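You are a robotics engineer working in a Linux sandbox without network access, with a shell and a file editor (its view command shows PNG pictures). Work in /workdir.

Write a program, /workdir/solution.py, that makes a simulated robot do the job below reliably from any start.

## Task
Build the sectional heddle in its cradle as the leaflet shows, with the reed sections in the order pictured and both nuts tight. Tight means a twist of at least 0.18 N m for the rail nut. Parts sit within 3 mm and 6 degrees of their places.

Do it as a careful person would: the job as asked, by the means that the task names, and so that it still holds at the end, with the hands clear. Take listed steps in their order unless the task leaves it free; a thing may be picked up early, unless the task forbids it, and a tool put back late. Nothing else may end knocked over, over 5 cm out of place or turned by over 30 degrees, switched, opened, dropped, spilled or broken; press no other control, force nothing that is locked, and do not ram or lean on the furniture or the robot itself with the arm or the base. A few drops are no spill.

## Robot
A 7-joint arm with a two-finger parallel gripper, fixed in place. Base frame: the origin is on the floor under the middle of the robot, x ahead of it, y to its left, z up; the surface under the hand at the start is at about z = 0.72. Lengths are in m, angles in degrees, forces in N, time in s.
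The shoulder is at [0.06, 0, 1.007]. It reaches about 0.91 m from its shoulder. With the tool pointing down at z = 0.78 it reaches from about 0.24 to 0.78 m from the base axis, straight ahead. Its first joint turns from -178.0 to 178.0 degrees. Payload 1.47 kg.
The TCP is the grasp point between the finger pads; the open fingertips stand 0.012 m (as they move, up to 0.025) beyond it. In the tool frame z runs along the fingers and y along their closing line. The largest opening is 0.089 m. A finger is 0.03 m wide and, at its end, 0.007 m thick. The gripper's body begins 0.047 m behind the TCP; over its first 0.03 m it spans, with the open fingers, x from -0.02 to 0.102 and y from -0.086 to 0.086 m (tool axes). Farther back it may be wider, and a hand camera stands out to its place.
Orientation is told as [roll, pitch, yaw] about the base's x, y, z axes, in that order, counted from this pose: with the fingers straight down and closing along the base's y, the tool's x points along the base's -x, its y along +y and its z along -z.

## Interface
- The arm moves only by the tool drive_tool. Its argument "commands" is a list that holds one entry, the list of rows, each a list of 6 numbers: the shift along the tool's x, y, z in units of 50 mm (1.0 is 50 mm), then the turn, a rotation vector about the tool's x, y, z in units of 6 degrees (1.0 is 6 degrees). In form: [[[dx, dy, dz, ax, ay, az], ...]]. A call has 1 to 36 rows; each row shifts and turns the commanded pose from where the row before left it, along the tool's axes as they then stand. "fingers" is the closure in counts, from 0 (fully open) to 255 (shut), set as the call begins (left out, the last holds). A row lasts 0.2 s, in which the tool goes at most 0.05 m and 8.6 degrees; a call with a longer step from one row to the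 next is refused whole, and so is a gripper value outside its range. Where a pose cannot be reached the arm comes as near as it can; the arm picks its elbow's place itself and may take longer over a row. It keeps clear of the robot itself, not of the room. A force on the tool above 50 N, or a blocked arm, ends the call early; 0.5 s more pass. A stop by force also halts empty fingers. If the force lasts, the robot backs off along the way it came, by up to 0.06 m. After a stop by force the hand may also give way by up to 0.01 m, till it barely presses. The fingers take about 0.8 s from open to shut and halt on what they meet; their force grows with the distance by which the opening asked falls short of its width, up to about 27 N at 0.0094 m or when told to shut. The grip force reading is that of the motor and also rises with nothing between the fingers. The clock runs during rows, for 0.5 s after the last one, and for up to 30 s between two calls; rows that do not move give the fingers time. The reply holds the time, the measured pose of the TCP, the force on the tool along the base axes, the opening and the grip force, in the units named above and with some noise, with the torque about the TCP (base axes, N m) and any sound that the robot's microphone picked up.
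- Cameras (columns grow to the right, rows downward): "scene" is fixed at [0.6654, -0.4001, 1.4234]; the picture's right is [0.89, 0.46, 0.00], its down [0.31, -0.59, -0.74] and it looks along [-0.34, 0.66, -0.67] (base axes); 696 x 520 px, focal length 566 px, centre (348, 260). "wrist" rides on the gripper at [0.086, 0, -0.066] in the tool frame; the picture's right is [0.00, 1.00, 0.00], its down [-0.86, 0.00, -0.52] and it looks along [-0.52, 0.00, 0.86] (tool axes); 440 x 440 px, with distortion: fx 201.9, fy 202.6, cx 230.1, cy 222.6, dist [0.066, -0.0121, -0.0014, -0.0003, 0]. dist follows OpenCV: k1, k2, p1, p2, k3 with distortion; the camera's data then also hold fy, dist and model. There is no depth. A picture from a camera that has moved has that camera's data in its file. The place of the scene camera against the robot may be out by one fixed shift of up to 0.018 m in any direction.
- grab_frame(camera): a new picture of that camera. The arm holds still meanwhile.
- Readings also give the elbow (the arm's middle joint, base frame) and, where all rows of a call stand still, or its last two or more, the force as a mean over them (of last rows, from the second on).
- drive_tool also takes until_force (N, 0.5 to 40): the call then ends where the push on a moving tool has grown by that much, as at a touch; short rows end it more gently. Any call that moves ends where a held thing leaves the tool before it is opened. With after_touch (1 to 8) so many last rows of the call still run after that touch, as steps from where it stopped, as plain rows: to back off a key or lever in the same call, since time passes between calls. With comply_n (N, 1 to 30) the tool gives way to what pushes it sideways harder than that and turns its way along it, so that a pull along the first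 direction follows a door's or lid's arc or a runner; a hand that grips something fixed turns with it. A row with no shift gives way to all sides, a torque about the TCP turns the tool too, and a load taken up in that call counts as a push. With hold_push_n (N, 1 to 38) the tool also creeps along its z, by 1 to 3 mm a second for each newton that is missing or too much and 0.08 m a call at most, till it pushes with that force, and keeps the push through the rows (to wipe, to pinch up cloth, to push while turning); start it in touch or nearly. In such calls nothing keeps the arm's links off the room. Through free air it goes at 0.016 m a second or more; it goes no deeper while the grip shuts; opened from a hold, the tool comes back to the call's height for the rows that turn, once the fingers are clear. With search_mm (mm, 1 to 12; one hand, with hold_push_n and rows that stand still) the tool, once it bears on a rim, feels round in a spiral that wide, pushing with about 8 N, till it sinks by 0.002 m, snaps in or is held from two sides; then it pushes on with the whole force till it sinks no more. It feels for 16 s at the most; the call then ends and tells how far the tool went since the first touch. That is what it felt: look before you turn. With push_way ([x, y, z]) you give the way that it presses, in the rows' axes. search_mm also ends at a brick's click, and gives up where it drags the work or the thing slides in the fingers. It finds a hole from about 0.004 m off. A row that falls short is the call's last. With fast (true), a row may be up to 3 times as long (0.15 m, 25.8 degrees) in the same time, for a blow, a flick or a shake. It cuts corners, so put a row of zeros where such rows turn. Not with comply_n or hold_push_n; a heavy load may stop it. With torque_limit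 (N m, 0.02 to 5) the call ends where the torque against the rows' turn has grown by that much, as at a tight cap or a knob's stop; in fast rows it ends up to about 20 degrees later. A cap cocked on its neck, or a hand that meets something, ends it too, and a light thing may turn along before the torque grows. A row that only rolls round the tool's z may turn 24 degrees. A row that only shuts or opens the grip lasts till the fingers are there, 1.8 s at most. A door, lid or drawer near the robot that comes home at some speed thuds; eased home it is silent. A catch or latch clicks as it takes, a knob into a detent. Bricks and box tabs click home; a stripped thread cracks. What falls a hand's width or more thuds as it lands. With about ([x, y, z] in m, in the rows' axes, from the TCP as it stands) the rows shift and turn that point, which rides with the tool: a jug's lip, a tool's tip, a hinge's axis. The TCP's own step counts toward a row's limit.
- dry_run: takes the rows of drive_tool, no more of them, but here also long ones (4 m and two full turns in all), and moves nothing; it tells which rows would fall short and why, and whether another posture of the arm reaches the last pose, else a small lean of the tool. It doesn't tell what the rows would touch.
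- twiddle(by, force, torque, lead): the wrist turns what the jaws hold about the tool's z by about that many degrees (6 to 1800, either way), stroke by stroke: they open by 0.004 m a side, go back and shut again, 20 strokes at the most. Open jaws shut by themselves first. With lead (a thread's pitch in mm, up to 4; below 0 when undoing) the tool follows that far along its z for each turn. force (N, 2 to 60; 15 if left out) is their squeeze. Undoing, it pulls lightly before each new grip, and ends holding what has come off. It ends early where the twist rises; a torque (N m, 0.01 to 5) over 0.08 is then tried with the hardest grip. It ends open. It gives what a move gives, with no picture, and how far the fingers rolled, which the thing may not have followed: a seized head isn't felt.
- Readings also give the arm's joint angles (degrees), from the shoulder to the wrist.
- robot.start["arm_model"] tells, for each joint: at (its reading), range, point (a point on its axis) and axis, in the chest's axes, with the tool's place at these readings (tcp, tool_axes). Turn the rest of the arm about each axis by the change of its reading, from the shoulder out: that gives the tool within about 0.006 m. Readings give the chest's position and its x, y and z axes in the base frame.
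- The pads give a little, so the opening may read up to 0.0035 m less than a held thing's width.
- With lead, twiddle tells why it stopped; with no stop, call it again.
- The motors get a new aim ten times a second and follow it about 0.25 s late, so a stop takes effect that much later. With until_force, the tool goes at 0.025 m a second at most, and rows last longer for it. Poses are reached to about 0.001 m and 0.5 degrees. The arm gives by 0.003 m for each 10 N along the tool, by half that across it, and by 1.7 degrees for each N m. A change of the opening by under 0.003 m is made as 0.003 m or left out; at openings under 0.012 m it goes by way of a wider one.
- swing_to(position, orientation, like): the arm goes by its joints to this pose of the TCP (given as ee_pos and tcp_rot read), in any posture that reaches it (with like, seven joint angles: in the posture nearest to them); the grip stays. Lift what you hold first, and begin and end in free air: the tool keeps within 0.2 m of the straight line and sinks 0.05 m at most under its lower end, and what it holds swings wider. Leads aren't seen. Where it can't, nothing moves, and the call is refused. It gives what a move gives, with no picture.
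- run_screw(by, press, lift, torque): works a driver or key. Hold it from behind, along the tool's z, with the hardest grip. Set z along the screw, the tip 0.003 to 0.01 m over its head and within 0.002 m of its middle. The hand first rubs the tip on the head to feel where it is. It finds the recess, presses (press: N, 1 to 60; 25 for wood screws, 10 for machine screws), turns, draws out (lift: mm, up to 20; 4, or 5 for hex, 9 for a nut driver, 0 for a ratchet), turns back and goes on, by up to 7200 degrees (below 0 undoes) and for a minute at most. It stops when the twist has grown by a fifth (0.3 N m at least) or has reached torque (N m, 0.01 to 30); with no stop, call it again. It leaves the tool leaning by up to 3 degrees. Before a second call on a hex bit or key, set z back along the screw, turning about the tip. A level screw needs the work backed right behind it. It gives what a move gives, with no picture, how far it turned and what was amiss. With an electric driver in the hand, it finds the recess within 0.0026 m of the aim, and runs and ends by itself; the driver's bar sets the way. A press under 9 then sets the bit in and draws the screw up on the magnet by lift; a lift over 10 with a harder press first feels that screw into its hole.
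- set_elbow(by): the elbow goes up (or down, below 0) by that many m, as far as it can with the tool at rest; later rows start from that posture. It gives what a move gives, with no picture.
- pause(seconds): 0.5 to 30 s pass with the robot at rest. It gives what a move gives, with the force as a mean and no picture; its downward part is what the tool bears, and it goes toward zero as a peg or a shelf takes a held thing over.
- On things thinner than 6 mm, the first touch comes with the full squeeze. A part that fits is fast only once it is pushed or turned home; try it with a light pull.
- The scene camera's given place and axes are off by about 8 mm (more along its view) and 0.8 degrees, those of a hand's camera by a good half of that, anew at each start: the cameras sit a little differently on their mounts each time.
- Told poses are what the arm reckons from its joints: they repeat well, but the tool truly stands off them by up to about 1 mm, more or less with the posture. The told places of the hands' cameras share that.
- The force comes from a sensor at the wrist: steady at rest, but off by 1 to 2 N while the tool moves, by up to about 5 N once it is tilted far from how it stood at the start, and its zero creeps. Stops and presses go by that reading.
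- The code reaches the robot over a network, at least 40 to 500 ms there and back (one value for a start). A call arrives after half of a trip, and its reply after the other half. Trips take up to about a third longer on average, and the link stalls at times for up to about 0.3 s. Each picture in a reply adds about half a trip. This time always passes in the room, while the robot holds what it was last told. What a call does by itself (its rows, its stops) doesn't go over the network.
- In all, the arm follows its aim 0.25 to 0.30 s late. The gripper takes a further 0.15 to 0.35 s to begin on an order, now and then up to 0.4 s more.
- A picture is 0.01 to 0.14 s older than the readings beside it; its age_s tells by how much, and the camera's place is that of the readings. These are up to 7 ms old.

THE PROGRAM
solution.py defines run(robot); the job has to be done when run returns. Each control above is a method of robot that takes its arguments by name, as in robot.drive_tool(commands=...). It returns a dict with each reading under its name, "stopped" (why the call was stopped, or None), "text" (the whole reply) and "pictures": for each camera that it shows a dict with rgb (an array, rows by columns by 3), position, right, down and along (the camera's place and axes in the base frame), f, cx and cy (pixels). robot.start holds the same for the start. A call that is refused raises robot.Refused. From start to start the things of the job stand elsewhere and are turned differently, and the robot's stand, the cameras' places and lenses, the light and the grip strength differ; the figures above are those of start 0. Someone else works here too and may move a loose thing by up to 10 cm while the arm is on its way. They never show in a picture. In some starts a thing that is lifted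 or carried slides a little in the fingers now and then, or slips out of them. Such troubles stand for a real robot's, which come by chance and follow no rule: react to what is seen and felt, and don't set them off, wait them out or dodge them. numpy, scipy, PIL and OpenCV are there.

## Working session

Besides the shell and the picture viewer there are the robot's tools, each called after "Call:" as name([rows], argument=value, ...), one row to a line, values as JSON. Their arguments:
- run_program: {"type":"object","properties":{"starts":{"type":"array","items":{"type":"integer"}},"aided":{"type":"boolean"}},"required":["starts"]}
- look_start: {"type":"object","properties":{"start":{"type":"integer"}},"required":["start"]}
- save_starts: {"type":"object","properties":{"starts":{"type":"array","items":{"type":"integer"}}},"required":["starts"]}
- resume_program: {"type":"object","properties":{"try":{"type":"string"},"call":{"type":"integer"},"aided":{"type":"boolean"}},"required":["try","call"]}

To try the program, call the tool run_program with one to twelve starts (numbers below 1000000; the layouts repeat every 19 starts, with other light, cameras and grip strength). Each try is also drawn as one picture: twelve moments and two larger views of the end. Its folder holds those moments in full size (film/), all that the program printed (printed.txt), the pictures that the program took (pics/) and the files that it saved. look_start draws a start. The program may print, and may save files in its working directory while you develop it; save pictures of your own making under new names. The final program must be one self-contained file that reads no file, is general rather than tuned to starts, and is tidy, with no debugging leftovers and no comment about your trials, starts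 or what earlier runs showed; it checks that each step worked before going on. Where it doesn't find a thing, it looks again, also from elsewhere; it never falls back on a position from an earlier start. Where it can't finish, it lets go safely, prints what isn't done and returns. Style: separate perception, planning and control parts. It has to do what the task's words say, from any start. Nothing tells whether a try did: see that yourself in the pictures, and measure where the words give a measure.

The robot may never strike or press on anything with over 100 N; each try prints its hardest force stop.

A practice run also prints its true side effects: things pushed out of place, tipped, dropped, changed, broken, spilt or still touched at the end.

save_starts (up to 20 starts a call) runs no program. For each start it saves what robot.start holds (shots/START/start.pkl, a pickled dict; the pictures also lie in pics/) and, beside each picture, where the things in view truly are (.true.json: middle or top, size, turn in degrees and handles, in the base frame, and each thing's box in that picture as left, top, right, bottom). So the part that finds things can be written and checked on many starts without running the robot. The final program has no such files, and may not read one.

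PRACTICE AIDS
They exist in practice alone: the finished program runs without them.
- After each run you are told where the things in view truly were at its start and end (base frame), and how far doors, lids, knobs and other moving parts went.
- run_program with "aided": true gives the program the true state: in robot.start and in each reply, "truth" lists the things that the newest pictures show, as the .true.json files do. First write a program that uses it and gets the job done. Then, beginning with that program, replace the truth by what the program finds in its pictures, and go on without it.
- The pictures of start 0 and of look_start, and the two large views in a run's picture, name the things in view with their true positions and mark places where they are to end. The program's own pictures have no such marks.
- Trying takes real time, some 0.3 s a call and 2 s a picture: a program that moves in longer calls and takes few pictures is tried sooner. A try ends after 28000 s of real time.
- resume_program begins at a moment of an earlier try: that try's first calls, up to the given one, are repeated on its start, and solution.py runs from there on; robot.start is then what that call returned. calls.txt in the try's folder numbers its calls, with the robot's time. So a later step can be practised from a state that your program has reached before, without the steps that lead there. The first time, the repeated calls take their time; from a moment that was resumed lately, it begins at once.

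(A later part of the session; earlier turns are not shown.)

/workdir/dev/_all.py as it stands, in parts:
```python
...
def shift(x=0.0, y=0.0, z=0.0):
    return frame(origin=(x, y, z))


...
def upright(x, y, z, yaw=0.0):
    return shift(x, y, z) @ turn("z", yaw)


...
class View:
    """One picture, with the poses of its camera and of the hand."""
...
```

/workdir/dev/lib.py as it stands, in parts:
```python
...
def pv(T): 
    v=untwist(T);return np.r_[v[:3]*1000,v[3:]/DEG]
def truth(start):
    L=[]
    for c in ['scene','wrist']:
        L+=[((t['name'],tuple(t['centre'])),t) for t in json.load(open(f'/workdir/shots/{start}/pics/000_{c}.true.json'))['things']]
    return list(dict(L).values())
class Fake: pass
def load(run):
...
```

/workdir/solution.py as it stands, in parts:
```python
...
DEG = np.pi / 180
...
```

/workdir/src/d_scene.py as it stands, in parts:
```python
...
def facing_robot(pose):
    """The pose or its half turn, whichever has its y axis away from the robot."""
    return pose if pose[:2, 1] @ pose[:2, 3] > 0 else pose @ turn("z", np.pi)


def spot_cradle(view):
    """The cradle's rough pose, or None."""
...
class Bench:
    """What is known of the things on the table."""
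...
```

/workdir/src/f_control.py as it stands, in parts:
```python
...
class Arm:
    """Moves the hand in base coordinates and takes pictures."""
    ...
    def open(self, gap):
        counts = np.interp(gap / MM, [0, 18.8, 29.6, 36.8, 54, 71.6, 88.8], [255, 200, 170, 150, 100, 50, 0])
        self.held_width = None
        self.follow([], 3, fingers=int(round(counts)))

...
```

```bash
cd /workdir; cat src/e_plan.py
```

```text
# ======================================================================================
# Planning
# ======================================================================================

CRUISE_HEIGHT = 1.08


class Kinematics:
    """The arm's joints, for telling which poses it reaches with its elbow up."""

    def __init__(self, start):
        model = start["arm_model"]
        chest = frame(np.array(start["chest axes"]).T, start["chest position"])
        self.zero, self.limits = np.array(model["at"]) * DEG, np.array(model["range"]) * DEG
        self.points = moved(chest, model["point"])
        self.axes = unit(np.array(model["axis"]) @ chest[:3, :3].T)
        self.tool = chest @ frame(Rotation.from_matrix(np.array(model["tool_axes"]).T).as_matrix(), model["tcp"])
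        self.shoulder = self.points[0]

    def forward(self, joints):
        pose, axes, points = np.eye(4), [], []
        for axis, point, angle in zip(self.axes, self.points, joints - self.zero):
            axes.append(pose[:3, :3] @ axis)
            points.append(moved(pose, point))
            spin = cv2.Rodrigues(axis * angle)[0]
            pose = pose @ frame(spin, point - spin @ point)
        pose = pose @ self.tool
        return pose, np.c_[np.cross(axes, pose[:3, 3] - np.array(points)), axes].T

    def solve(self, pose):
        """Joint angles for the pose, or None if it is out of reach."""
        out = pose[:2, 3] - self.shoulder[:2]
        bearing = np.arctan2(out[1], out[0])
        joints = np.array([bearing, 20 * DEG, 0, 100 * DEG, 0, 60 * DEG, wrap(bearing - heading(pose))])
        used = [0, 1, 3, 4, 5, 6]
        for _ in range(30):
            now, jacobian = self.forward(joints)
            miss = np.r_[pose[:3, 3] - now[:3, 3], cv2.Rodrigues(pose[:3, :3] @ now[:3, :3].T)[0].ravel()]
            if norm(miss) < 5e-4:
                return wrap(joints)
            jacobian = jacobian[:, used]
            step = np.linalg.solve(jacobian.T @ jacobian + 1e-4 * np.eye(6), jacobian.T @ miss)
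            joints[used] += step / max(1, np.abs(step).max() / 0.4)
        return None

    def reaches(self, pose, least_bend=40 * DEG):
        joints = self.solve(pose)
        return (joints is not None and joints[3] > least_bend
                and (np.minimum(joints - self.limits[:, 0], self.limits[:, 1] - joints) > 15 * DEG).all())

    def drawn_in(self, pose):
        """The pose, shifted toward the robot as far as is needed to reach it."""
        inward = unit(self.shoulder[:2] - pose[:2, 3])
        for step in np.arange(0, 0.25, 0.01):
            nearer = shift(*(inward * step)) @ pose
            joints = self.solve(nearer)
            if joints is not None and joints[3] > 38 * DEG:
                return nearer
        return pose


def hand_pose(place, yaw=0.0, tilt=0.0):
    """The tool pointing down at a place. At yaw 0 its camera is on the place's -x side; a tilt raises the camera."""
    return place @ turn("z", yaw) @ TOOL_DOWN @ turn("y", tilt)


def lookout_poses():
    """High views all round the front of the robot."""
    return [hand_pose(turn("z", bearing * DEG) @ shift(0.4, 0, CRUISE_HEIGHT), -90 * DEG) for bearing in (-50, 0, 50, 100, -100)]


def survey_poses(cradle, variant):
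    """Views along the table from both ends, varied enough to calibrate the hand's camera."""
    cradle = cradle @ shift(0.025 * np.sin(2.4 * variant), 0.02 * (np.cos(2.4 * variant) - 1))
    stations = [(-0.31, -0.04, 0.20, 0, 15), (-0.17, 0.02, 0.18, 0, -18), (-0.06, 0.06, 0.23, 0, 22),
                (0.06, 0.06, 0.23, 0, 22), (0.05, -0.09, 0.18, 0, 15), (0.22, 0.0, 0.19, 0, 0),
                (0.26, -0.04, 0.21, -90, 0), (0.31, -0.04, 0.20, 180, 15), (0.17, 0.02, 0.18, 180, -18),
                (-0.02, -0.08, 0.18, 180, 20), (-0.22, 0.0, 0.19, 180, 0), (-0.22, -0.04, 0.21, -90, 0)]
    return [hand_pose(cradle @ shift(x, y, z), yaw * DEG, tilt * DEG) for x, y, z, yaw, tilt in stations]


def poses_along(start, end, spin, shares):
    """Poses at these shares of the straight way; spin is the turn about the vertical."""
    rest = untwist(inv(turn("z", spin) @ start) @ end)[3:]
    return [frame((turn("z", share * spin) @ start @ twist(np.r_[0, 0, 0, share * rest]))[:3, :3],
                  start[:3, 3] + share * (end[:3, 3] - start[:3, 3])) for share in shares]


def row_shares(start, end, spin, step):
    """The share of the way that is done after each row, eased at both ends."""
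    rest = untwist(inv(turn("z", spin) @ start) @ end)[3:]
    length = max(distance(start, end) / step, (abs(spin) + norm(rest)) / (8 * DEG))
    speeds = np.r_[0.25, 0.6, np.ones(int(np.ceil(length)) - 1), 0.6, 0.25] if length > 0.5 else np.ones(1)
    return np.cumsum(speeds) / speeds.sum()


def line(start, end, step, spin=0.0):
    return poses_along(start, end, spin, row_shares(start, end, spin, step))


class Terrain:
    """How high the things stand over each spot of the table."""

    CELL, HALF = 2 * MM, np.array([0.7, 0.45])

    def __init__(self, origin, parts):
        self.table, self.to_table = origin[2, 3], inv(levelled(origin))
        self.heights, self.grown = np.zeros((2 * self.HALF[::-1] / self.CELL).astype(int), np.float32), {}
        bodies = [moved(part.pose, solid.corners) for part in parts for solid in part.shape.solids]
        for corners in sorted(bodies, key=lambda corners: corners[:, 2].max()):
            cv2.fillConvexPoly(self.heights, cv2.convexHull(self.cells(corners)), corners[:, 2].max())

    def cells(self, points):
        cells = ((moved(self.to_table, points)[:, :2] + self.HALF) / self.CELL).round()
        return np.clip(cells, 0, np.array(self.heights.shape[::-1]) - 1).astype(np.int32)

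    def overlap(self, points, margin):
        """How far the points have to rise to keep the margin from all things."""
        if margin not in self.grown:
            size = 2 * round(margin / self.CELL) + 1
            self.grown[margin] = cv2.dilate(self.heights, cv2.getStructuringElement(cv2.MORPH_ELLIPSE, (size, size)))
        columns, rows = self.cells(points).T
        return (self.grown[margin][rows, columns] + margin - points[:, 2]).max()

    def room(self, points):
        """The margin that the points keep, in coarse steps."""
        for margin in np.array([14, 8, 4, 2]) * MM:
            if self.overlap(points, margin) < 0:
                return margin
        return 0.0

    def route(self, start, end, spin, cloud, step):
        """Rows that rise from the start, cross over all things and finish at or above the end."""
        shares = np.r_[0, row_shares(start, end, spin, step)]
        fine = np.interp(np.arange(3 * len(shares) - 2) / 3, np.arange(len(shares)), shares)
        needs = []
        for pose in poses_along(start, end, spin, fine):
            points = moved(pose, cloud)
            needs.append(pose[2, 3] + max(0, self.overlap(points, 14 * MM), self.table + 20 * MM - points[:, 2].min()))
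        rows = np.arange(len(shares))
        needs = (np.array(needs) - np.maximum(np.abs(rows[:, None] - np.arange(len(fine)) / 3) - 0.7, 0) * step).max(1)
        heights = np.minimum(np.maximum.accumulate(needs), np.maximum.accumulate(needs[::-1])[::-1])
        poses = [shift(z=z - pose[2, 3]) @ pose for z, pose in zip(heights, poses_along(start, end, spin, shares))]
        return line(start, poses[0], step) + poses[1:]


class Grip:
    """A way to hold a part: the tool's pose in the part's frame, and how much the choice is disliked."""

    def __init__(self, spot, depth, width, yaw, tilt, cost=0.0):
        self.pads = np.array([0, 0, fingertip(width) - depth])
        self.tool = hand_pose(shift(*spot), yaw, tilt) @ shift(*-self.pads)
        self.width, self.opening, self.tilt = width, round(width + 14 * MM, 3), tilt
        self.cost = cost + abs(tilt) / (5 * DEG) + (tilt < 0)

    @property
    def cloud(self):
        return np.vstack([hand_cloud(self.opening), hand_cloud(self.width)])


def grips_for(shape):
    ends, around = (0, np.pi), np.arange(24) * 15 * DEG
    tilts = np.array([0, 8, 14, -10, 20, 26, 32, -20]) * DEG
    if shape is REED:
        return [Grip((0, 0, 93 * MM), 11 * MM, REED_THICKNESS, yaw, tilt) for yaw in ends for tilt in tilts]
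    if shape is STUDDED_RAIL:
        return [Grip((x, 0, 16 * MM), 10 * MM, RAIL_WIDTH, yaw, 0, abs(x) / (10 * MM))
                for yaw in ends for x in np.array([0, -20, 20, -40, 40, -60, 60]) * MM]
    if shape is GROOVED_RAIL:
        return [Grip((-np.cos(yaw) * x, 0, 12 * MM), 8 * MM, RAIL_WIDTH, yaw, 0, cost)
                for yaw in ends for x, cost in ((62 * MM, 0), (80 * MM, 2), (30 * MM, 4), (0, 4))]
    if shape is POST:
        return [Grip((0, 0, 64 * MM), 12 * MM, 2 * POST_RADIUS, yaw, tilt) for yaw in around for tilt in tilts]
    return [Grip((0, 0, 7.5 * MM + 15 * MM * np.sin(abs(tilt))), 5.5 * MM, 2 * NUT_RADIUS, yaw, tilt)
            for yaw in around for tilt in tilts[:4]]


class Plan:
    """How a part gets to its seat: the grip, its turn on the seat and the side from which it comes down."""

    def __init__(self, part, grip, seat, turned, aside):
        self.part, self.grip, self.seat, self.turned, self.aside = part, grip, seat, turned, aside

    def tool_at(self, offset):
        """The tool's pose that puts the held part at this offset from its seat."""
        return self.seat.pose @ offset @ self.turned @ inv(self.part.pose)

    def offset_at(self, tool):
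        return inv(self.seat.pose) @ tool @ self.part.pose @ inv(self.turned)


class Planner:
    """Chooses grips that are clear of all things and within reach, both where a part is and where it goes."""

    def __init__(self, kinematics, bench):
        self.kinematics, self.bench = kinematics, bench

    def terrain(self, without=None):
        return Terrain(self.bench.origin, [part for part in self.bench.others(without) if not part.held])

    def final_terrain(self, without):
        """The table as it will be when only the nuts are left to fit."""
        seats = [seat for seat in self.bench.seats() if seat.shape is not NUT]
        staying = [part for part in self.bench.others(without) if part.name not in {seat.name for seat in seats}]
        return Terrain(self.bench.origin, staying + seats)

    def within_reach(self, pose, rise):
        return self.kinematics.reaches(pose) and self.kinematics.reaches(shift(z=rise) @ pose, 30 * DEG)

    def grips_at(self, shape, pose, terrain, straight):
        """The grips that have room and are within reach, with their costs."""
        for grip in sorted(grips_for(shape), key=lambda grip: grip.cost):
            if not (straight and grip.tilt):
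                room = terrain.room(moved(pose @ grip.tool, grip.cloud))
                if room and self.within_reach(pose @ grip.tool, 45 * MM):
                    yield grip, grip.cost + 12 * MM / room

    def aside(self, seat):
        """A reed comes down a little away from its neighbour, and the grooved rail where it hides nothing."""
        if seat.shape is REED:
            xs = [moved(inv(seat.pose), reed.pose[:3, 3]) for reed in self.bench.shaped(REED) if not reed.held]
            return shift(x=-4 * MM * sum(np.sign(x[0]) for x in xs if 30 * MM < norm(x) < 60 * MM))
        return shift(y=-35 * MM * (seat.shape is GROOVED_RAIL))

    def turns(self, seat, grip):
        """The part's possible turns on the seat, with their costs. The camera should look along the heddle."""
        if seat.shape.is_round:
            return [(turn("z", k * np.pi / 4 - heading(grip.tool)), 2 * (k % 4 > 0)) for k in range(8)]
        return [(turned, 3 * (seat.shape is REED and (turned @ grip.tool)[0, 0] > 0))
                for turned in (np.eye(4), turn("z", np.pi))]

    def choose(self, part, seat, hand):
        """The best plan for bringing the part to the seat, or None."""
        terrain, best, least = self.terrain(part), None, np.inf
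        for grip, cost in self.grips_at(part.shape, part.pose, terrain, part.shape is NUT and seat.guided > 0):
            if grip.cost > least:
                break
            tool = part.pose @ grip.tool
            for turned, dislike in self.turns(seat, grip):
                there = seat.pose @ turned @ grip.tool
                total = cost + dislike + np.abs(wrap(np.diff([heading(x) for x in (hand, tool, there)]))).sum() / np.pi
                if total < least and terrain.room(moved(there, grip.cloud)) and self.within_reach(there, seat.guided + 20 * MM):
                    best, least = Plan(part, grip, seat, turned, self.aside(seat)), total
        return best

    def awkward(self, pose, nut):
        """Whether a nut at this pose could not be gripped straight when its turn comes."""
        return not any(self.grips_at(NUT, pose, self.final_terrain(nut), True))

    def clearings(self, part):
        """Seats on free spots of the table between the racks, the nearest to the part first."""
        cradle, terrain = self.bench.shaped(CRADLE)[0], self.terrain(part)
        seats = [Seat(part.name, part.shape, cradle, shift(x, y))
                 for x in np.arange(-0.36, 0.37, 0.03) for y in (-0.13, -0.105, -0.08, 0.085)]
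        free = [seat for seat in seats if terrain.overlap(moved(seat.pose, part.shape.cloud), 24 * MM) < 0]
        return sorted(free, key=lambda seat: distance(seat.pose, part.pose))

    def relocation(self, nut, hand):
        """A plan that brings an awkward nut to a better spot, or None."""
        if any(self.grips_at(NUT, nut.pose, self.terrain(nut), False)):
            for seat in self.clearings(nut):
                plan = not self.awkward(seat.pose, nut) and self.choose(nut, seat, hand)
                if plan:
                    return plan
        return None
```

```bash
cd /workdir; cat src/f_control.py; cat src/g_job.py
```

```text
# ======================================================================================
# Control: the arm
# ======================================================================================

class Setback(Exception):
    """A step did not work out and has to be tried afresh."""


class Arm:
    """Moves the hand in base coordinates and takes pictures."""

    def __init__(self, robot):
        self.robot, self.reply = robot, robot.start
        self.kinematics = Kinematics(robot.start)
        self.hand_camera, self.room_camera = Camera(True), Camera(False)
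        self.aim, self.held_width = self.pose, None

    @property
    def pose(self):
        axes = Rotation.from_euler("xyz", self.reply["tcp_rot"], degrees=True).as_matrix()
        return frame(axes @ TOOL_DOWN[:3, :3], self.reply["ee_pos"])

    @property
    def gap(self):
        return float(np.clip(self.reply["finger_gap"], 0, FULL_OPENING))

    @property
    def holding(self):
        return self.held_width is not None and abs(self.gap - self.held_width) < 3.5 * MM

    def drive(self, rows, **options):
        """One call. Tells whether it was stopped, and raises if that was not asked for or the load is gone."""
        self.reply = self.robot.drive_tool(commands=[np.round(rows, 6).tolist()], **options)
        stopped = self.reply["stopped"]
        if self.held_width and not self.holding:
            self.aim = self.pose
            raise Setback("the part is not in the fingers")
        if stopped and not {"until_force", "hold_push_n"} & set(options):
            self.aim = self.pose
            raise Setback(f"the move ended early ({stopped})")
        return bool(stopped)

    def follow(self, path, rest=0, **options):
        """Drives through the poses, one a row, then stands for some rows. Tells whether a touch ended it."""
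        path = list(path)
        path += [path[-1] if path else self.aim] * rest
        while path:
            chunk, path = path[:36], path[36:]
            touched = self.drive([untwist(inv(a) @ b) / spreads(50, 50, 50, 6, 6, 6)
                                  for a, b in zip([self.aim] + chunk, chunk)], **options)
            start, self.aim = self.aim, chunk[-1]
            if touched:
                way = unit(self.aim[:3, 3] - start[:3, 3])
                self.aim = shift(*(way * (way @ (self.pose - self.aim)[:3, 3]))) @ self.aim
            miss = untwist(inv(self.aim) @ self.pose)
            if norm(miss[:3]) > 6 * MM or norm(miss[3:]) > 2.5 * DEG:
                self.aim = self.pose
            if touched:
                return True
        return False

    def spin_to(self, target):
        """The turn about the vertical that leads to the target, the way round that the last joint allows."""
        spin = wrap(heading(target) - heading(self.aim))
        joints, now = self.kinematics.solve(target), np.array(self.reply["joint angles"]) * DEG
        if joints is not None and distance(self.aim, target) + abs(spin) * 0.1 > 0.03:
            expected = (joints - now) @ [1, 0, np.cos(now[1]), 0, 0, 0, -1]
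            spin += 2 * np.pi * np.round((expected - spin) / (2 * np.pi))
        return spin

    def move(self, target, step=0.01, rest=0):
        self.follow(line(self.aim, target, step, wrap(heading(target) - heading(self.aim))), rest)

    def rise(self, height, rest=0):
        self.move(shift(z=height) @ self.aim, 0.015, rest)

    def feel(self, target, force, rest=0):
        """A slow straight move that ends at a touch. Tells whether it did."""
        count = max(1, int(np.ceil(distance(self.aim, target) / (5 * MM))))
        path = poses_along(self.aim, target, 0.0, np.arange(1, count + 1) / count)
        return self.follow(path, rest, until_force=force)

    def sink(self, depth, force, rest=0):
        return self.feel(shift(z=-depth) @ self.aim, force, rest)

    def settle(self, force):
        """Presses down and gives way to the sides, so that a chamfer can lead the held part in."""
        down = self.aim[:3, :3].T @ [0, 0, -1]
        self.drive(np.zeros((8, 6)), hold_push_n=force, comply_n=1, push_way=down.tolist())
        self.aim = self.pose

    def open(self, gap):
        counts = np.interp(gap / MM, [0, 18.8, 29.6, 36.8, 54, 71.6, 88.8], [255, 200, 170, 150, 100, 50, 0])
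        self.held_width = None
        self.follow([], 3, fingers=int(round(counts)))

    def close(self, width):
        self.held_width = width
        self.follow([], 5, fingers=255)

    def twiddle(self, torque, pitch):
        """Turns a nut down for a while. Tells whether the torque was reached."""
        self.held_width = None
        self.reply = self.robot.twiddle(by=1800, force=15, torque=torque, lead=pitch / MM)
        self.aim = self.pose
        return "torque asked for" in (self.reply["stopped"] or "")

    def swing(self, target):
        """Goes to a pose in free air and arrives with the elbow up."""
        joints = self.kinematics.solve(target)
        angles = Rotation.from_matrix(target[:3, :3] @ TOOL_DOWN[:3, :3].T).as_euler("xyz", degrees=True)
        try:
            if joints is not None:
                self.reply = self.robot.swing_to(position=target[:3, 3].tolist(), orientation=angles.tolist(),
                                                 like=(joints / DEG).tolist())
                self.aim = self.pose
        except self.robot.Refused:
            pass
        self.follow(line(self.aim, target, 0.03, self.spin_to(target)), 1)

    def look(self):
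        """A picture from the hand. The moves that follow are reckoned from the pose that it tells."""
        view = View(self.robot.grab_frame(camera="wrist")["pictures"]["wrist"], self.hand_camera, self.gap)
        self.aim = view.tool
        return view

    def look_from_room(self):
        return View(self.robot.grab_frame(camera="scene")["pictures"]["scene"], self.room_camera, self.gap, self.pose)


# ======================================================================================
# Control: handling the parts
# ======================================================================================

HOVER = 3.5 * MM
NUT_TORQUE, THREAD_PITCH = 0.26, 1 * MM
NUDGES = [(0, 0, 0), (0, 0, 0), (1, 0, 0), (-1, 0, 0), (0, 1, 0), (0, -1, 0), (0, 0, 1), (0, 0, -1),
          (1, 1, 0), (-1, -1, 0), (1, -1, 0), (-1, 1, 0), (2, 0, 0), (-2, 0, 0)]


class Handler:
    """Picks parts up and fits them to their seats, by sight and by touch."""

    def __init__(self, arm, bench, planner):
        self.arm, self.bench, self.planner = arm, bench, planner
        self.hold = self.way_back = None

    def travel(self, target, rest=4):
        """Goes over all things to the target, or to a pose straight above it."""
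        arm = self.arm
        cloud = hand_cloud(round(arm.gap + 1 * MM, 3))
        if self.hold:
            cloud = np.vstack([cloud, moved(self.hold.part.pose, self.hold.part.shape.cloud) + (0, 0, 5 * MM)])
        step = 0.025 if self.hold else 0.033
        arm.follow(self.planner.terrain().route(arm.aim, target, arm.spin_to(target), cloud, step), rest)

    def watch(self):
        view = self.arm.look()
        self.hold.update(view, self.bench.parts)
        return view

    def reach(self, part, grip):
        """Brings the open fingers round a part."""
        arm = self.arm
        arm.open(grip.opening)
        self.travel(shift(z=45 * MM) @ part.pose @ grip.tool)
        if not self.bench.confirm(part, [arm.look()], AT_KNOWN_HEIGHT):
            raise Setback(f"the {part.name} is not where it was")
        target = part.pose @ grip.tool
        arm.move(shift(z=max(35 * MM, arm.aim[2, 3] - target[2, 3] - 10 * MM)) @ target)
        if arm.feel(target, 6):
            raise Setback(f"the fingers met something on the way to the {part.name}")

    def pick(self, part, grip):
        arm = self.arm
        self.reach(part, grip)
        arm.close(grip.width)
        cradle, socket = self.bench.shaped(CRADLE)[0], {REED: TENON, POST: PEG_HEIGHT}.get(part.shape, 0.0)
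        home = Seat(part.name, part.shape, cradle, inv(cradle.pose) @ levelled(part.pose), socket)
        self.way_back = Plan(part, grip, home, np.eye(4), np.eye(4))
        if part.shape is POST:
            self.bench.parts.append(Part("peg", PEG, part.pose))
        view = arm.look()
        print("   closed", arm.gap, untwist(inv(part.pose @ grip.tool) @ view.tool) / U)  # DEV
        self.hold = Hold(part, grip, view.tool)
        self.hold.update(view, self.bench.parts)
        arm.rise(30 * MM, 3)
        self.watch()

    def aim(self, plan, offset, tolerance):
        """Looks and corrects till the held part is at this offset from its seat."""
        swivel = np.clip(tolerance / np.abs(plan.part.shape.points[:, 0]).max(), 0.15 * DEG, 0.6 * DEG)
        for gain in 1.0, 0.7, 0.7, 0.7, 0.7, None:
            view = self.watch()
            self.bench.confirm(plan.seat.base, [view], NEARLY_KNOWN)
            miss = untwist(inv(offset) @ plan.offset_at(view.tool))
            print("   miss", miss / U)  # DEV
            miss[3:] *= np.abs(miss[3:]) > [0.7 * DEG, max(swivel, 0.4 * DEG), swivel]
            if gain is None or (norm(miss[:2]) < tolerance and abs(miss[2]) < 3 * tolerance and not miss[3:].any()):
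                return
            place = plan.seat.pose @ offset
            self.arm.move(place @ inv(twist(gain * miss)) @ inv(place) @ view.tool, rest=2)

    def height_left(self, plan):
        """How far the higher end of the held part is above its seat."""
        ends = [(x, 0, 0) for x in span(np.abs(plan.part.shape.points[:, 0]).max())]
        offset = plan.offset_at(self.watch().tool)
        print("   left", untwist(offset) / U, self.arm.reply["wrist_force"], self.arm.reply["ft_torque"])  # DEV
        return moved(offset, ends)[:, 2].max()

    def bring(self, plan):
        """Carries the held part to just over its seat."""
        arm, over = self.arm, plan.aside @ shift(z=plan.seat.guided + 14 * MM)
        self.travel(plan.tool_at(over))
        height = plan.offset_at(arm.aim)[2, 3]
        if height > over[2, 3] + 20 * MM:
            self.aim(plan, plan.aside @ shift(z=height), 1.5 * MM)
            arm.feel(plan.tool_at(over), 5, rest=2)
        self.bench.confirm(plan.seat.base, [self.watch()], AT_KNOWN_HEIGHT)
        arm.move(plan.tool_at(shift(z=plan.seat.guided + 8 * MM)))
        arm.move(plan.tool_at(shift(z=plan.seat.guided + HOVER)), rest=2)

    def enter(self, plan):
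        """Feels the held part past the rim of its seat. Where it lands on the rim, it tries a little aside."""
        arm, guided = self.arm, plan.seat.guided
        spacing, inside = 1.8 * MM if plan.part.shape is REED else 1.1 * MM, max(guided - 4 * MM, 3 * MM)
        for x, y, swivel in np.array(NUDGES) * spacing:
            self.aim(plan, upright(x, y, guided + HOVER, swivel / STUD_X), 0.6 * MM)
            touched = arm.sink(HOVER + 8 * MM, 5, rest=1)
            left = self.height_left(plan)
            if touched and left > inside and plan.part.shape.is_round:
                arm.settle(6)
                left = self.height_left(plan)
            if left <= inside:
                return left
            arm.rise(guided + HOVER - plan.offset_at(arm.aim)[2, 3], 2)
        raise Setback(f"the {plan.part.name} does not go in")

    def place(self, plan):
        """Puts the held part on its seat and presses it home; a nut goes as far as its thread."""
        self.bring(plan)
        left = self.enter(plan)
        if plan.seat.guided:
            for force in 6, 12, 20:
                self.arm.sink(left + 5 * MM, force)
                left = self.height_left(plan)
                if left < 2 * MM or plan.part.shape is NUT:
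                    break
            else:
                raise Setback(f"the {plan.part.name} does not go home")
        plan.part.pose, plan.part.held = plan.seat.pose @ plan.turned, False
        if plan.part.shape is NUT and plan.seat.guided:
            plan.part.pose = shift(z=left) @ plan.part.pose
        self.hold = None

    def withdraw(self, part, grip):
        """Lets go, backs off and checks that the part has stayed."""
        self.arm.open(grip.opening)
        self.arm.rise(45 * MM, 3)
        if not self.bench.shows(part, [self.arm.look()]):
            raise Setback(f"the {part.name} did not stay in place")

    def screw(self, nut, seat, grip):
        """Turns the nut between the fingers down till it is tight."""
        arm = self.arm
        for _ in range(6):
            tight = arm.twiddle(NUT_TORQUE, THREAD_PITCH)
            print("   twiddle", arm.reply["fingers rolled"], arm.reply["strokes"], arm.reply["ft_torque"])  # DEV
            nut.pose = seat.pose @ shift(z=0 if tight else 2 * MM)
            if not self.bench.confirm(nut, [arm.look()], ON_THREAD):
                raise Setback("the nut is not on its stud")
            print("   nut at", untwist(inv(seat.pose) @ nut.pose) / U, untwist(inv(seat.pose) @ arm.aim @ inv(grip.tool)) / U)  # DEV
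            height = (inv(seat.pose) @ nut.pose)[2, 3]
            if tight and height < 2 * MM:
                nut.pose, nut.tight = seat.pose, True
                return
            place = upright(*seat.pose[:2, 3], nut.pose[2, 3] + 1.5 * MM, heading(arm.aim) - heading(grip.tool))
            arm.move(place @ grip.tool, rest=2)
        raise Setback("the nut does not get tight")

    def let_go(self):
        """Puts a part that is still held back where it came from, and frees the hand."""
        arm = self.arm
        try:
            if self.hold and arm.holding:
                arm.rise(0.0)
                self.place(self.way_back)
        except Setback:
            if arm.holding:
                arm.sink(0.2, 5)
        if self.hold:
            self.bench.parts.remove(self.hold.part)
        self.hold = None
        arm.open(min(max(arm.gap, arm.held_width or 0) + 12 * MM * bool(arm.held_width), FULL_OPENING))
        arm.rise(max(0.0, self.bench.origin[2, 3] + 0.19 - arm.aim[2, 3]))


# ======================================================================================
# The job
# ======================================================================================

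ROUNDS = 8


class Builder:
    def __init__(self, robot):
        self.arm = Arm(robot)
        self.bench = self.planner = self.handler = None

    def find_cradle(self):
        """Spots the cradle from the room's camera, or else from the hand at several bearings."""
        arm = self.arm
        cradle = spot_cradle(View(arm.robot.start["pictures"]["scene"], arm.room_camera, arm.gap, arm.pose))
        arm.rise(max(0, CRUISE_HEIGHT - arm.aim[2, 3]))
        for pose in lookout_poses():
            if cradle is None:
                arm.swing(pose)
                cradle = next((x for x in map(spot_cradle, (arm.look_from_room(), arm.look())) if x is not None), None)
        if cradle is None:
            raise Setback("the cradle is not in sight")
        first = survey_poses(cradle, 0)[0]
        arm.swing(arm.kinematics.drawn_in(shift(z=CRUISE_HEIGHT - first[2, 3]) @ first))
        self.bench = Bench(cradle)
        self.planner = Planner(arm.kinematics, self.bench)
        self.handler = Handler(arm, self.bench, self.planner)

    def survey(self, variant):
        """Looks the table over, from other places for each variant, and takes stock."""
        views = []
        for pose in survey_poses(self.bench.origin, variant):
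            self.handler.travel(self.arm.kinematics.drawn_in(pose), rest=5)
            views.append(self.arm.look())
        self.bench.take_stock(views)
        print("survey", len(REC.log), untwist(self.arm.hand_camera.error) / U)  # DEV
        print([(part.name, *(untwist(inv(self.bench.origin) @ part.pose) / U)[[0, 1, 2]].round().astype(int).tolist(), round(float(getattr(part, "share", 0)), 2), *np.round(getattr(part, "lab", [])).astype(int).tolist()) for part in self.bench.parts])  # DEV
        if self.bench.missing():
            raise Setback("not found: " + ", ".join(self.bench.missing()))

    def carry_out(self, plan):
        print("   grip", round(heading(inv(self.bench.origin) @ plan.part.pose @ plan.grip.tool) / DEG), round(heading(plan.turned @ plan.grip.tool) / DEG), plan.grip.tilt / DEG, plan.grip.tool[:3, 3] / MM)  # DEV
        self.handler.pick(plan.part, plan.grip)
        self.handler.place(plan)
        if plan.part.shape is NUT and plan.seat.guided:
            self.handler.screw(plan.part, plan.seat, plan.grip)
        self.handler.withdraw(plan.part, plan.grip)

    def stage_nuts(self):
        """Moves nuts that could not be gripped straight at the end to where they can."""
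        for nut in self.bench.loose("nut"):
            plan = self.planner.awkward(nut.pose, nut) and self.planner.relocation(nut, self.arm.aim)
            if plan:
                print("relocating", len(REC.log), plan.seat.on_base[:2, 3])  # DEV
                self.carry_out(plan)

    def fill(self, seat):
        self.stage_nuts()
        print(seat.name, self.arm.reply["time"], len(REC.log))  # DEV
        for part in sorted(self.bench.loose(seat.name), key=lambda part: distance(part.pose, seat.pose)):
            plan = self.planner.choose(part, seat, self.arm.aim)
            if plan:
                return self.carry_out(plan)
        raise Setback(f"no way was found to bring the {seat.name} to its place")

    def tighten(self, nut, seat):
        """Finishes a nut that is on its stud already."""
        grip = next(self.planner.grips_at(NUT, nut.pose, self.planner.terrain(nut), True), [None])[0]
        if not grip:
            raise Setback("no way was found to grip the nut on its stud")
        self.handler.reach(nut, grip)
        self.handler.screw(nut, seat, grip)
        self.handler.withdraw(nut, grip)

    def undone(self):
        """The seats that still need work, in the leaflet's order, each with what sits there."""
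        pairs = [(seat, self.bench.occupant(seat)) for seat in self.bench.seats()]
        return [(seat, part) for seat, part in pairs if not part or (part.shape is NUT and not part.tight)]

    def build(self):
        """Each round begins with a survey; the job is done when a survey finds nothing left to do."""
        for variant in range(ROUNDS):
            try:
                if not self.bench or not self.bench.shaped(CRADLE):
                    self.find_cradle()
                self.survey(variant)
                if not self.undone():
                    print("The heddle is built and both nuts are tight.")
                    return
                while self.undone():
                    seat, part = self.undone()[0]
                    self.tighten(part, seat) if part else self.fill(seat)
            except Setback as setback:
                print(f"Setback: {setback}.")
                print(len(REC.log))  # DEV
                if self.handler:
                    self.handler.let_go()
        names = [seat.name for seat, _ in self.undone()] if self.bench and self.bench.seats() else ["everything"]
        print("Not done:", ", ".join(names) or "the last check")


def run(robot):
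    Builder(robot).build()
```

```bash
cd /workdir; cat dev/build.py dev/x_rec.py dev/t_plan.py dev/lib.py dev/show.sh dev/replay.py dev/t_rp.py; ls shots runs runs/*010* | head -80
```

```text
import sys,glob
src=''.join(open(f).read() for f in sorted(glob.glob('/workdir/src/*.py')))
src=src.rstrip()+'\n'
for extra in sys.argv[1:]:
    src+='\n\n'+open(f'/workdir/dev/x_{extra}.py').read()
compile(src,'s','exec')
open('/workdir/solution.py','w').write(src)
print(len(src.splitlines()),'lines')
import pickle as _pk, time as _time, traceback as _tb
np.set_printoptions(precision=2,suppress=True,linewidth=220)
class _Rec:
    def __init__(s,robot):
        s._r=robot; s.start=robot.start; s.Refused=robot.Refused; s.log=[('start',{},robot.start)]
    def __getattr__(s,name):
        f=getattr(s._r,name)
        def call(**k):
            try: r=f(**k)
            except s.Refused as e:
                s.log.append((name,k,str(e))); print('   REFUSED',name,e); raise
            s.log.append((name,k,r))
            if r.get('stopped'): print('   [%d] %s stopped: %s F=%s'%(len(s.log)-1,name,r['stopped'],r.get('wrist_force')))
            return r
        return call
_run=run
def run(robot):
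    rec=_Rec(robot); globals()['REC']=rec
    t=_time.process_time()
    try: _run(rec)
    except Exception: print(_tb.format_exc())
    print('cpu',_time.process_time()-t,'calls',len(rec.log))
    _pk.dump(rec.log,open('log.pkl','wb'))
from lib import *
def bench_of(st):
    T=truth(st); g=lambda n:[t for t in T if t['name']==n]
    P=lambda t:upright(*t['centre'][:2],.72,t['yaw']*DEG)
    c=facing_robot(P(g('heddle cradle')[0])); b=Bench(c)
    b.parts=[Part('cradle',CRADLE,c),Part('leaflet',LEAFLET,c@shift(y=.143))]
    b.parts+=[Part('studded rail',STUDDED_RAIL,P(t)) for t in g('studded rail')]+[Part('grooved rail',GROOVED_RAIL,P(t)) for t in g('grooved rail')]
    b.parts+=[Part('nut',NUT,P(t)) for t in g('rail nut')]
    for s,cols in((-1,'yellow red blue white'),(1,'blue yellow red white')):
        b.parts+=[Part('rack',RACK,c@shift(s*.265,-.0224)),Part('post',POST,c@shift(s*.37,.03))]
        b.parts+=[Part(k+' reed',REED,c@shift(s*.265,-.0224+y,.003)) for k,y in zip(cols.split(),SLOT_YS)]
    return b
if __name__=='__main__':
  for st in map(int,sys.argv[1:] or range(19)):
    b=bench_of(st);k=Kinematics(pickle.load(open(f'/workdir/shots/{st}/start.pkl','rb')));pl=Planner(k,b);hand=hand_pose(b.origin@shift(z=.2))
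    out=[];t=time.time()
    def do(plan,tag):
        global hand
        if plan.part.shape is POST: b.parts.append(Part('peg',PEG,plan.part.pose))
        out.append('%s%s/%d/%d'%(tag,'' if not plan.grip.tilt else '*%d'%round(plan.grip.tilt/DEG),round(heading(inv(b.origin)@plan.part.pose@plan.grip.tool)/DEG/15)*15%360,round(heading(plan.turned@plan.grip.tool)/DEG)%360))
        plan.part.pose=plan.seat.pose@plan.turned;hand=plan.part.pose@plan.grip.tool
    for i in range(12):
        seat=b.seats()[i]
        for nut in b.loose('nut'):
            plan=pl.awkward(nut.pose,nut) and pl.relocation(nut,hand)
            if plan: do(plan,'MOVE%s->%s'%((moved(inv(b.origin),nut.pose[:3,3])[:2]*1000).round(),plan.seat.on_base[:2,3]*1000))
        for part in sorted(b.loose(seat.name),key=lambda p:distance(p.pose,seat.pose)):
            plan=pl.choose(part,seat,hand)
            if plan: do(plan,seat.name[0]); break
        else: out.append('FAIL '+seat.name+str(len(b.loose(seat.name))))
    print(st,round(time.time()-t),' '.join(out),flush=True)
import sys,glob,pickle,json,os,time
sys.path.insert(0,'/workdir/dev')
from mont import mont
exec(compile(''.join(open(f).read() for f in sorted(glob.glob('/workdir/src/*.py'))),'/workdir/dev/_all.py','exec'))
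open('/workdir/dev/_all.py','w').write(''.join(open(f).read() for f in sorted(glob.glob('/workdir/src/*.py'))))
np.set_printoptions(precision=2,suppress=True,linewidth=200)
def draw(view,parts,s=2,allparts=None,crop=None):
    im=cv2.resize(view.rgb,None,fx=s,fy=s,interpolation=cv2.INTER_CUBIC)
    for p in parts:
        for o in outlines(p,[view],allparts or parts):
            px,n,_=o.drawn();off,c=o.measure(1.)
            for q,f,k,w in zip(px,off,c,o.weights):
                col=(0,255,0) if abs(f)<.5 and k>2 else (0,200,255) if abs(f)<1 and k>2 else (255,0,255)
                cv2.circle(im,tuple(((q+.5)*s-.5).round().astype(int).tolist()),1 if s>2 else 0,col,-1)
    if crop is not None: im=im[crop[1]*s:crop[3]*s,crop[0]*s:crop[2]*s]
    return im
def pv(T): 
    v=untwist(T);return np.r_[v[:3]*1000,v[3:]/DEG]
def truth(start):
    L=[]
    for c in ['scene','wrist']:
        L+=[((t['name'],tuple(t['centre'])),t) for t in json.load(open(f'/workdir/shots/{start}/pics/000_{c}.true.json'))['things']]
    return list(dict(L).values())
class Fake: pass
def load(run):
    L=pickle.load(open(f'/workdir/runs/{run}/log.pkl','rb'));r=Fake();r.start=L[0][2];arm=Arm(r);V={}
    for i,(n,k,rep) in enumerate(L):
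        if isinstance(rep,str): continue
        if n=='grab_frame':
            c=k['camera'];V[i]=View(rep['pictures'][c],arm.hand_camera if c=='wrist' else arm.room_camera,arm.gap,arm.pose)
        elif 'ee_pos' in rep: arm.reply=rep
    return arm,L,V
#!/bin/bash
sed 's/drive_tool stopped: stopped in row \([0-9]*\): the force on the tool changed by as much as was asked; the commanded pose now lies on the row.s line, as far along as the tool got/TOUCH \1/; s/  */ /g' /workdir/runs/$1/printed.txt
import pickle,sys,io,contextlib,copy,numpy as np,cv2,os
class Stop(BaseException): pass
class Replay:
    class Refused(Exception): pass
    def __init__(s,L,until,hook=None): s.L=L;s.i=0;s.start=L[0][2];s.until=until;s.log=[0];s.hook=hook
    def __getattr__(s,name):
        def call(**k):
            if s.hook: s.hook(s.i)
            s.i+=1;s.log.append(0)
            if s.i>s.until or s.i>=len(s.L): raise Stop
            n,kk,r=s.L[s.i]
            assert n==name,(s.i,n,name)
            if isinstance(r,str): raise s.Refused(r)
            return r
        return call
def replay(run,until,hook=None,src=None,quiet=True,patch=None):
    """runs the run's own solution on its log; returns (globals, builder)"""
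    code=open(src or f'/workdir/runs/{run}/solution.py').read().split('import pickle as _pk')[0]
    G={'__name__':'sol'};exec(compile(code,src or f'/workdir/runs/{run}/solution.py','exec'),G)
    np.set_printoptions(precision=2,suppress=True,linewidth=220)
    L=pickle.load(open(f'/workdir/runs/{run}/log.pkl','rb'))
    r=Replay(L,until);G['REC']=r
    if patch: patch(G)
    b=G['Builder'](r)
    look=b.arm.look;b.views={}
    def look2(*a,**k):
        v=look(*a,**k);b.views[r.i]=v;return v
    b.arm.look=look2
    r.hook=(lambda i:hook(i,b,G)) if hook else None
    try:
        with contextlib.redirect_stdout(io.StringIO() if quiet else sys.stdout): b.build()
    except Stop: pass
    return G,b
def draw(G,view,parts,s=2,allparts=None,crop=None):
    im=cv2.resize(view.rgb,None,fx=s,fy=s,interpolation=cv2.INTER_CUBIC)
    for p in parts:
        for o in G['outlines'](p,[view],allparts or parts):
            px,n,_=o.drawn();off,c=o.measure(1.)
            for q,f,k,w in zip(px,off,c,o.weights):
                col=(0,255,0) if abs(f)<.5 and k>2 else (0,200,255) if abs(f)<1 and k>2 else (255,0,255)
                cv2.circle(im,tuple(((q+.5)*s-.5).round().astype(int).tolist()),2 if s>5 else 1 if s>2 else 0,col,-1)
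    if crop is not None: im=im[crop[1]*s:crop[3]*s,crop[0]*s:crop[2]*s]
    return im
from replay import *
run=sys.argv[1];crop=[int(a) for a in sys.argv[2].split(',')];idx=[int(a) for a in sys.argv[3:]];ims=[]
L=pickle.load(open(f"/workdir/runs/{run}/log.pkl","rb"));idx=[next(j for j in range(i,len(L)) if L[j][0]=="grab_frame") for i in idx];del L
s=max(1,min(int(1500/min(len(idx),4)/(crop[2]-crop[0])),int(1100/(crop[3]-crop[1]))))
def hook(i,b,G):
    if i in idx:
        ims.append(draw(G,b.views[i],b.bench.parts,s,crop=crop))
        if b.held: print(i,b.held.name,G['untwist'](b.held.pose@G['TOOL_DOWN'])/G['spreads'](1,1,1,1,1,1),file=sys.stderr)
replay(run,max(idx),hook)
while len(ims)>4 and len(ims)%4: ims.append(ims[0]*0)
cv2.imwrite('/workdir/v/v.png',np.vstack([np.hstack(ims[k:k+4]) for k in range(0,len(ims),4)])[...,::-1])
runs:
002_start9
003_start0
004_start0
005_start0
006_start0
007_start1
007_start12
007_start18
007_start3
008_start3
009_start3
010_start3

runs/010_start3:
calls.txt
film
film.png
log.pkl
pics
printed.txt
solution.py

shots:
0
1
10
11
12
13
14
15
16
17
18
2
3
4
5
6
7
8
9
```

```bash
cd /workdir/dev; python3 -c "
from lib import *
for st in range(19):
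    T=truth(st)
    print(st,[(t['name'][:9],*np.round(np.array(t['centre'][:2])*1000).astype(int).tolist(),round(t['yaw'])) for t in T if 'reed' not in t['name'] and 'post' not in t['name']])
"; python3 mont.py 2>/dev/null; cat mont.py
```

```text
0 [('studded r', 453, 405, -41), ('grooved r', 320, 211, 146), ('rail nut', 105, 529, -154), ('rail nut', 681, 23, -113), ('heddle cr', 417, 304, -45)]
1 [('studded r', 429, 560, -39), ('grooved r', 324, 368, 118), ('rail nut', 55, 694, -110), ('rail nut', 589, 99, -149), ('heddle cr', 382, 481, -45)]
2 [('studded r', 313, 535, -42), ('grooved r', 211, 322, -46), ('rail nut', 99, 778, 93), ('rail nut', 585, 159, -112), ('heddle cr', 276, 446, -45), ('sectional', 448, 618, -45)]
3 [('studded r', 539, 79, -87), ('grooved r', 360, 74, -96), ('rail nut', 579, 464, -127), ('rail nut', 389, -227, 135), ('heddle cr', 460, 120, -90), ('sectional', 704, 120, -90)]
4 [('studded r', 464, 371, -44), ('grooved r', 240, 271, 124), ('rail nut', 271, 530, 144), ('rail nut', 517, 11, -70), ('heddle cr', 382, 340, -45), ('sectional', 554, 512, -45)]
5 [('studded r', 421, 520, -45), ('grooved r', 253, 385, 126), ('rail nut', 319, 562, 128), ('rail nut', 575, 126, -6), ('heddle cr', 346, 446, -45)]
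6 [('studded r', 529, 128, -89), ('grooved r', 376, 152, -90), ('rail nut', 396, 447, -88), ('rail nut', 326, -227, 24), ('heddle cr', 460, 120, -90)]
7 [('studded r', 505, 338, -49), ('grooved r', 301, 205, -51), ('rail nut', 362, 249, -122), ('rail nut', 723, -4, 64), ('heddle cr', 417, 304, -45), ('sectional', 589, 477, -45)]
8 [('studded r', 540, -86, -87), ('grooved r', 310, -111, -86), ('rail nut', 340, 267, -160), ('rail nut', 486, -510, -72), ('heddle cr', 460, -80, -90)]
9 [('studded r', 412, 502, -41), ('grooved r', 273, 395, -39), ('rail nut', 223, 352, -18), ('rail nut', 575, 105, 15)]
10 [('studded r', 420, 506, -44), ('grooved r', 308, 360, -40), ('rail nut', 32, 586, -126), ('rail nut', 701, 150, 42)]
11 [('studded r', 321, 533, -43), ('grooved r', 214, 328, -43), ('rail nut', 26, 463, -138), ('rail nut', 508, 131, -134), ('heddle cr', 276, 445, -45)]
12 [('studded r', 542, -12, -94), ('grooved r', 373, -69, -91), ('rail nut', 306, 141, 170), ('rail nut', 321, -386, -120), ('heddle cr', 460, -30, -90), ('sectional', 704, -30, -90)]
13 [('studded r', 424, 521, -46), ('grooved r', 299, 324, -34), ('rail nut', 162, 738, -8), ('rail nut', 583, 26, -22)]
14 [('studded r', 450, 414, -44), ('grooved r', 293, 277, 141), ('rail nut', 84, 594, -88), ('rail nut', 601, 77, 149), ('heddle cr', 382, 340, -45), ('sectional', 554, 512, -45)]
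15 [('studded r', 500, 461, -44), ('grooved r', 362, 377, 135), ('rail nut', 105, 664, -77), ('rail nut', 636, 55, 115), ('heddle cr', 417, 445, -45)]
16 [('studded r', 542, 447, -46), ('grooved r', 402, 303, 128), ('rail nut', 287, 737, 24), ('rail nut', 642, 55, -114)]
17 [('studded r', 484, 453, -47), ('grooved r', 301, 325, -39), ('rail nut', 54, 604, -33), ('rail nut', 622, 136, -29), ('heddle cr', 382, 410, -45)]
18 [('studded r', 328, 534, -45), ('grooved r', 169, 374, 125), ('rail nut', 87, 561, 42), ('rail nut', 492, 65, 175), ('heddle cr', 276, 446, -45)]
import cv2,numpy as np
def mont(ims,fn,cols=2,scale=1.6,labels=None):
    out=[]
    for i,im in enumerate(ims):
        im=cv2.resize(np.ascontiguousarray(im[:,:,::-1]),None,fx=scale,fy=scale,interpolation=cv2.INTER_CUBIC) if scale!=1 else im[:,:,::-1].copy()
        if labels is not None: cv2.putText(im,str(labels[i]),(5,20),0,.6,(0,255,0),2)
        out.append(im)
    h=max(o.shape[0] for o in out);w=max(o.shape[1] for o in out)
    out=[np.pad(o,((0,h-o.shape[0]),(0,w-o.shape[1]),(0,0))) for o in out]
    while len(out)%cols: out.append(out[0]*0)
    cv2.imwrite(fn,np.vstack([np.hstack(out[i:i+cols]) for i in range(0,len(out),cols)]))
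```

View /workdir/shots/9/pics/000_scene.png

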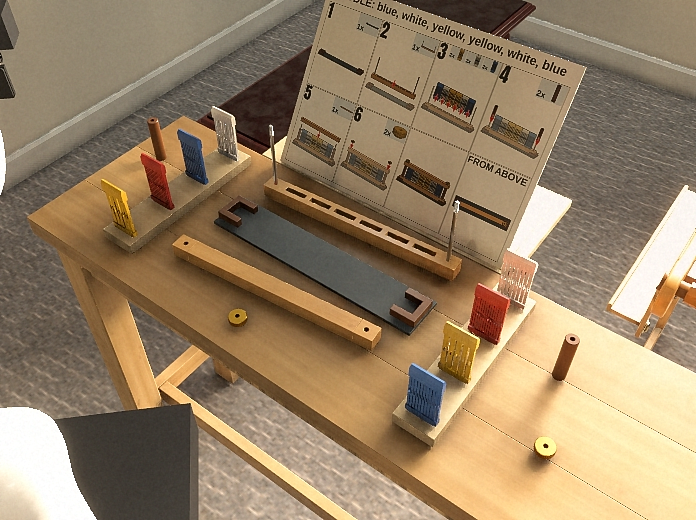

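```bash
cd /workdir/dev; python3 -c "
from lib import *
for st in (9,10,13,16,0):
    T=truth(st)
    print(st,[(t['name'],*np.round(np.array(t['centre'][:2])*1000).astype(int).tolist(),round(t['yaw'])) for t in T if 'reed' in t['name'] or 'post' in t['name']])
for st in range(19):
    S=pickle.load(open(f'/workdir/shots/{st}/start.pkl','rb'));r=Fake();r.start=S;arm=Arm(r);t=time.time()
    c=spot_cradle(View(S['pictures']['scene'],arm.room_camera,arm.gap,arm.pose))
    print(st,None if c is None else pv(c),round(time.time()-t,1),S['ee_pos'],S['chest position'])
"
```

```text
9 [('blue reed section', 169, 644, -45), ('white reed section', 597, 322, -45), ('yellow reed section', 63, 537, -45), ('yellow reed section', 491, 216, -45), ('white reed section', 222, 697, -45), ('blue reed section', 438, 163, -45), ('end post', 106, 728, -45), ('end post', 629, 205, -45), ('red reed section', 116, 590, -45)]
10 [('blue reed section', 205, 608, -45), ('white reed section', 633, 286, -45), ('yellow reed section', 99, 502, -45), ('yellow reed section', 527, 180, -45), ('white reed section', 258, 661, -45), ('blue reed section', 474, 127, -45), ('end post', 141, 693, -45), ('end post', 665, 170, -45), ('red reed section', 152, 555, -45)]
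13 [('blue reed section', 205, 608, -45), ('white reed section', 633, 287, -45), ('yellow reed section', 99, 502, -45), ('yellow reed section', 527, 181, -45), ('white reed section', 258, 661, -45), ('blue reed section', 474, 127, -45), ('end post', 141, 693, -45), ('end post', 665, 170, -45), ('red reed section', 580, 234, -45)]
16 [('blue reed section', 276, 608, -45), ('white reed section', 704, 286, -45), ('yellow reed section', 170, 502, -45), ('yellow reed section', 598, 180, -45), ('white reed section', 329, 661, -45), ('blue reed section', 544, 127, -45), ('end post', 212, 693, -45), ('end post', 735, 170, -45), ('red reed section', 223, 555, -45)]
0 [('blue reed section', 240, 502, -45), ('white reed section', 668, 181, -45), ('yellow reed section', 134, 396, -45), ('yellow reed section', 562, 74, -45), ('white reed section', 293, 555, -45), ('blue reed section', 509, 21, -45), ('end post', 177, 587, -45), ('end post', 700, 64, -45), ('red reed section', 187, 449, -45)]
0 [423.   284.   720.     0.     0.   -44.72] 1.4 [0.1663, 0.4704, 1.0235] [0.0, 0.0001, 1.007]
1 [384.  479.  720.    0.    0.  -43.6] 1.2 [0.0765, 0.4692, 0.9573] [-0.0, -0.0002, 1.0071]
2 [261.   437.   720.     0.     0.   -45.84] 1.0 [0.4061, 0.3469, 1.0329] [0.0001, -0.0, 1.0072]
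3 [447.   140.   720.     0.     0.   -89.44] 1.1 [0.4496, -0.1107, 1.0385] [0.0, 0.0, 1.0071]
4 [387.   347.   720.     0.     0.   -45.84] 1.0 [0.3477, 0.3675, 0.9954] [-0.0001, -0.0, 1.007]
5 [369.   431.   720.     0.     0.   -45.84] 1.2 [0.2267, 0.3347, 1.0312] [-0.0001, -0.0001, 1.007]
6 [480.   101.   720.     0.     0.   -89.44] 1.3 [0.4736, -0.2468, 0.9573] [0.0002, 0.0, 1.0069]
7 [432.   308.   720.     0.     0.   -44.72] 1.2 [0.3677, 0.1357, 0.9946] [-0.0001, 0.0002, 1.007]
8 [447.   -85.   720.     0.     0.   -89.44] 1.0 [0.4565, 0.2771, 0.9693] [0.0002, -0.0, 1.007]
9 [336.   458.   720.     0.     0.   -45.84] 1.3 [-0.0042, 0.4106, 1.043] [0.0, 0.0002, 1.007]
10 [393.   407.   720.     0.     0.   -44.72] 1.3 [-0.0303, 0.4189, 0.9952] [-0.0001, -0.0, 1.0069]
11 [273.   452.   720.     0.     0.   -44.72] 1.3 [-0.0203, 0.5074, 1.0143] [-0.0001, 0.0001, 1.007]
12 [477.   -16.   720.     0.     0.   -89.44] 1.3 [0.4012, 0.0534, 1.0441] [-0.0, 0.0, 1.007]
13 [423.   419.   720.     0.     0.   -44.72] 1.3 [0.4061, 0.0861, 1.0604] [-0.0, -0.0001, 1.007]
14 [366.   344.   720.     0.     0.   -44.72] 1.1 [0.2264, 0.4486, 1.0564] [0.0, 0.0, 1.0071]
15 [411.   464.   720.     0.     0.   -45.84] 1.1 [0.3499, 0.1498, 1.0407] [0.0001, 0.0, 1.007]
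16 [459.   404.   720.     0.     0.   -45.84] 1.2 [0.06, 0.3668, 0.9932] [-0.0001, -0.0001, 1.0071]
17 [411.  410.  720.    0.    0.  -43.6] 1.4 [0.4418, 0.1381, 0.9867] [0.0002, 0.0, 1.0071]
18 [267.   461.   720.     0.     0.   -45.84] 1.2 [-0.0845, 0.3715, 0.9704] [-0.0001, -0.0001, 1.007]
```

```bash
cd /workdir/dev; python3 - <<'E'
s=open('t_plan.py').read()
s=s.replace("""    c=facing_robot(P(g('heddle cradle')[0])); b=Bench(c)""","""    ps=g('end post');c=facing_robot(upright(*np.mean([p['centre'][:2] for p in ps],0),.72,ps[0]['yaw']*DEG))@shift(y=-.03) if len(ps)==2 else facing_robot(P(g('heddle cradle')[0])); b=Bench(c)""")
open('t_plan.py','w').write(s)
E
(python3 t_plan.py 2 9 10 11 12 13 > /tmp/a.txt &  python3 t_plan.py 14 15 16 17 18 0 > /tmp/b.txt; wait); cat /tmp/a.txt /tmp/b.txt
```

```text
2 10 s/180/180 b/180/180 w/180/180 y/180/180 y/180/180 w/180/180 b/180/180 p*8/180/180 p/180/180 g/180/180 n/180/180 FAIL nut1
9 1 s/180/180 b/180/180 w/180/180 y/180/180 y/180/180 w*8/180/180 b/180/180 p*8/180/180 p/180/180 g/180/180 n/180/180 n/180/180
10 1 s/180/180 b/180/180 w/180/180 y/180/180 y/180/180 w/180/180 b/180/180 p/180/180 p/180/180 g/180/180 n/180/180 n/180/180
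11 1 s/180/180 b/180/180 w/180/180 y/180/180 y/180/180 w/180/180 b/180/180 p*8/180/180 p/180/180 g/180/180 n/180/180 n/180/180
12 1 MOVE[-171. -154.]->[-180. -130.]*8/210/225 s/180/180 b/180/180 w/180/180 y/180/180 y/180/180 w/180/180 b/180/180 p/180/180 p/180/180 g/180/180 n/180/180 n/180/180
13 2 MOVE[-387.   76.]->[-360.  -80.]*8/120/135 s/180/180 b/180/180 w/180/180 y/180/180 y/180/180 w/180/180 b/180/180 p/180/180 p/180/180 g/195/180 n/165/180 n/180/180
14 1 s/180/180 b/180/180 w/180/180 y/180/180 y/180/180 w/180/180 b/180/180 p/180/180 p/180/180 g/180/180 n/180/180 n/180/180
15 1 s/180/180 b/180/180 w/180/180 y/180/180 y/180/180 w*14/180/180 b/180/180 p*8/180/180 p/180/180 g/180/180 n/180/180 n/180/180
16 2 MOVE[-348.  114.]->[-180.   85.]*14/135/90 s/180/180 b/180/180 w/180/180 y/180/180 y/180/180 w*8/180/180 b/180/180 p/180/180 p/180/180 g/180/180 n/135/180 n/180/180
17 1 s/180/180 b/180/180 w/180/180 y/180/180 y/180/180 w/180/180 b/180/180 p/180/180 p/180/180 g/180/180 n/180/180 n/180/180
18 5 s/180/180 b/180/180 w/180/180 y/180/180 y/180/180 w/180/180 b/180/180 p*8/180/180 p/180/180 g/165/180 n/180/180 FAIL nut1
0 1 s/180/180 b/180/180 w/180/180 y/180/180 y/180/180 w/180/180 b/180/180 p/180/180 p/180/180 g/195/180 n/180/180 n/135/180
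```

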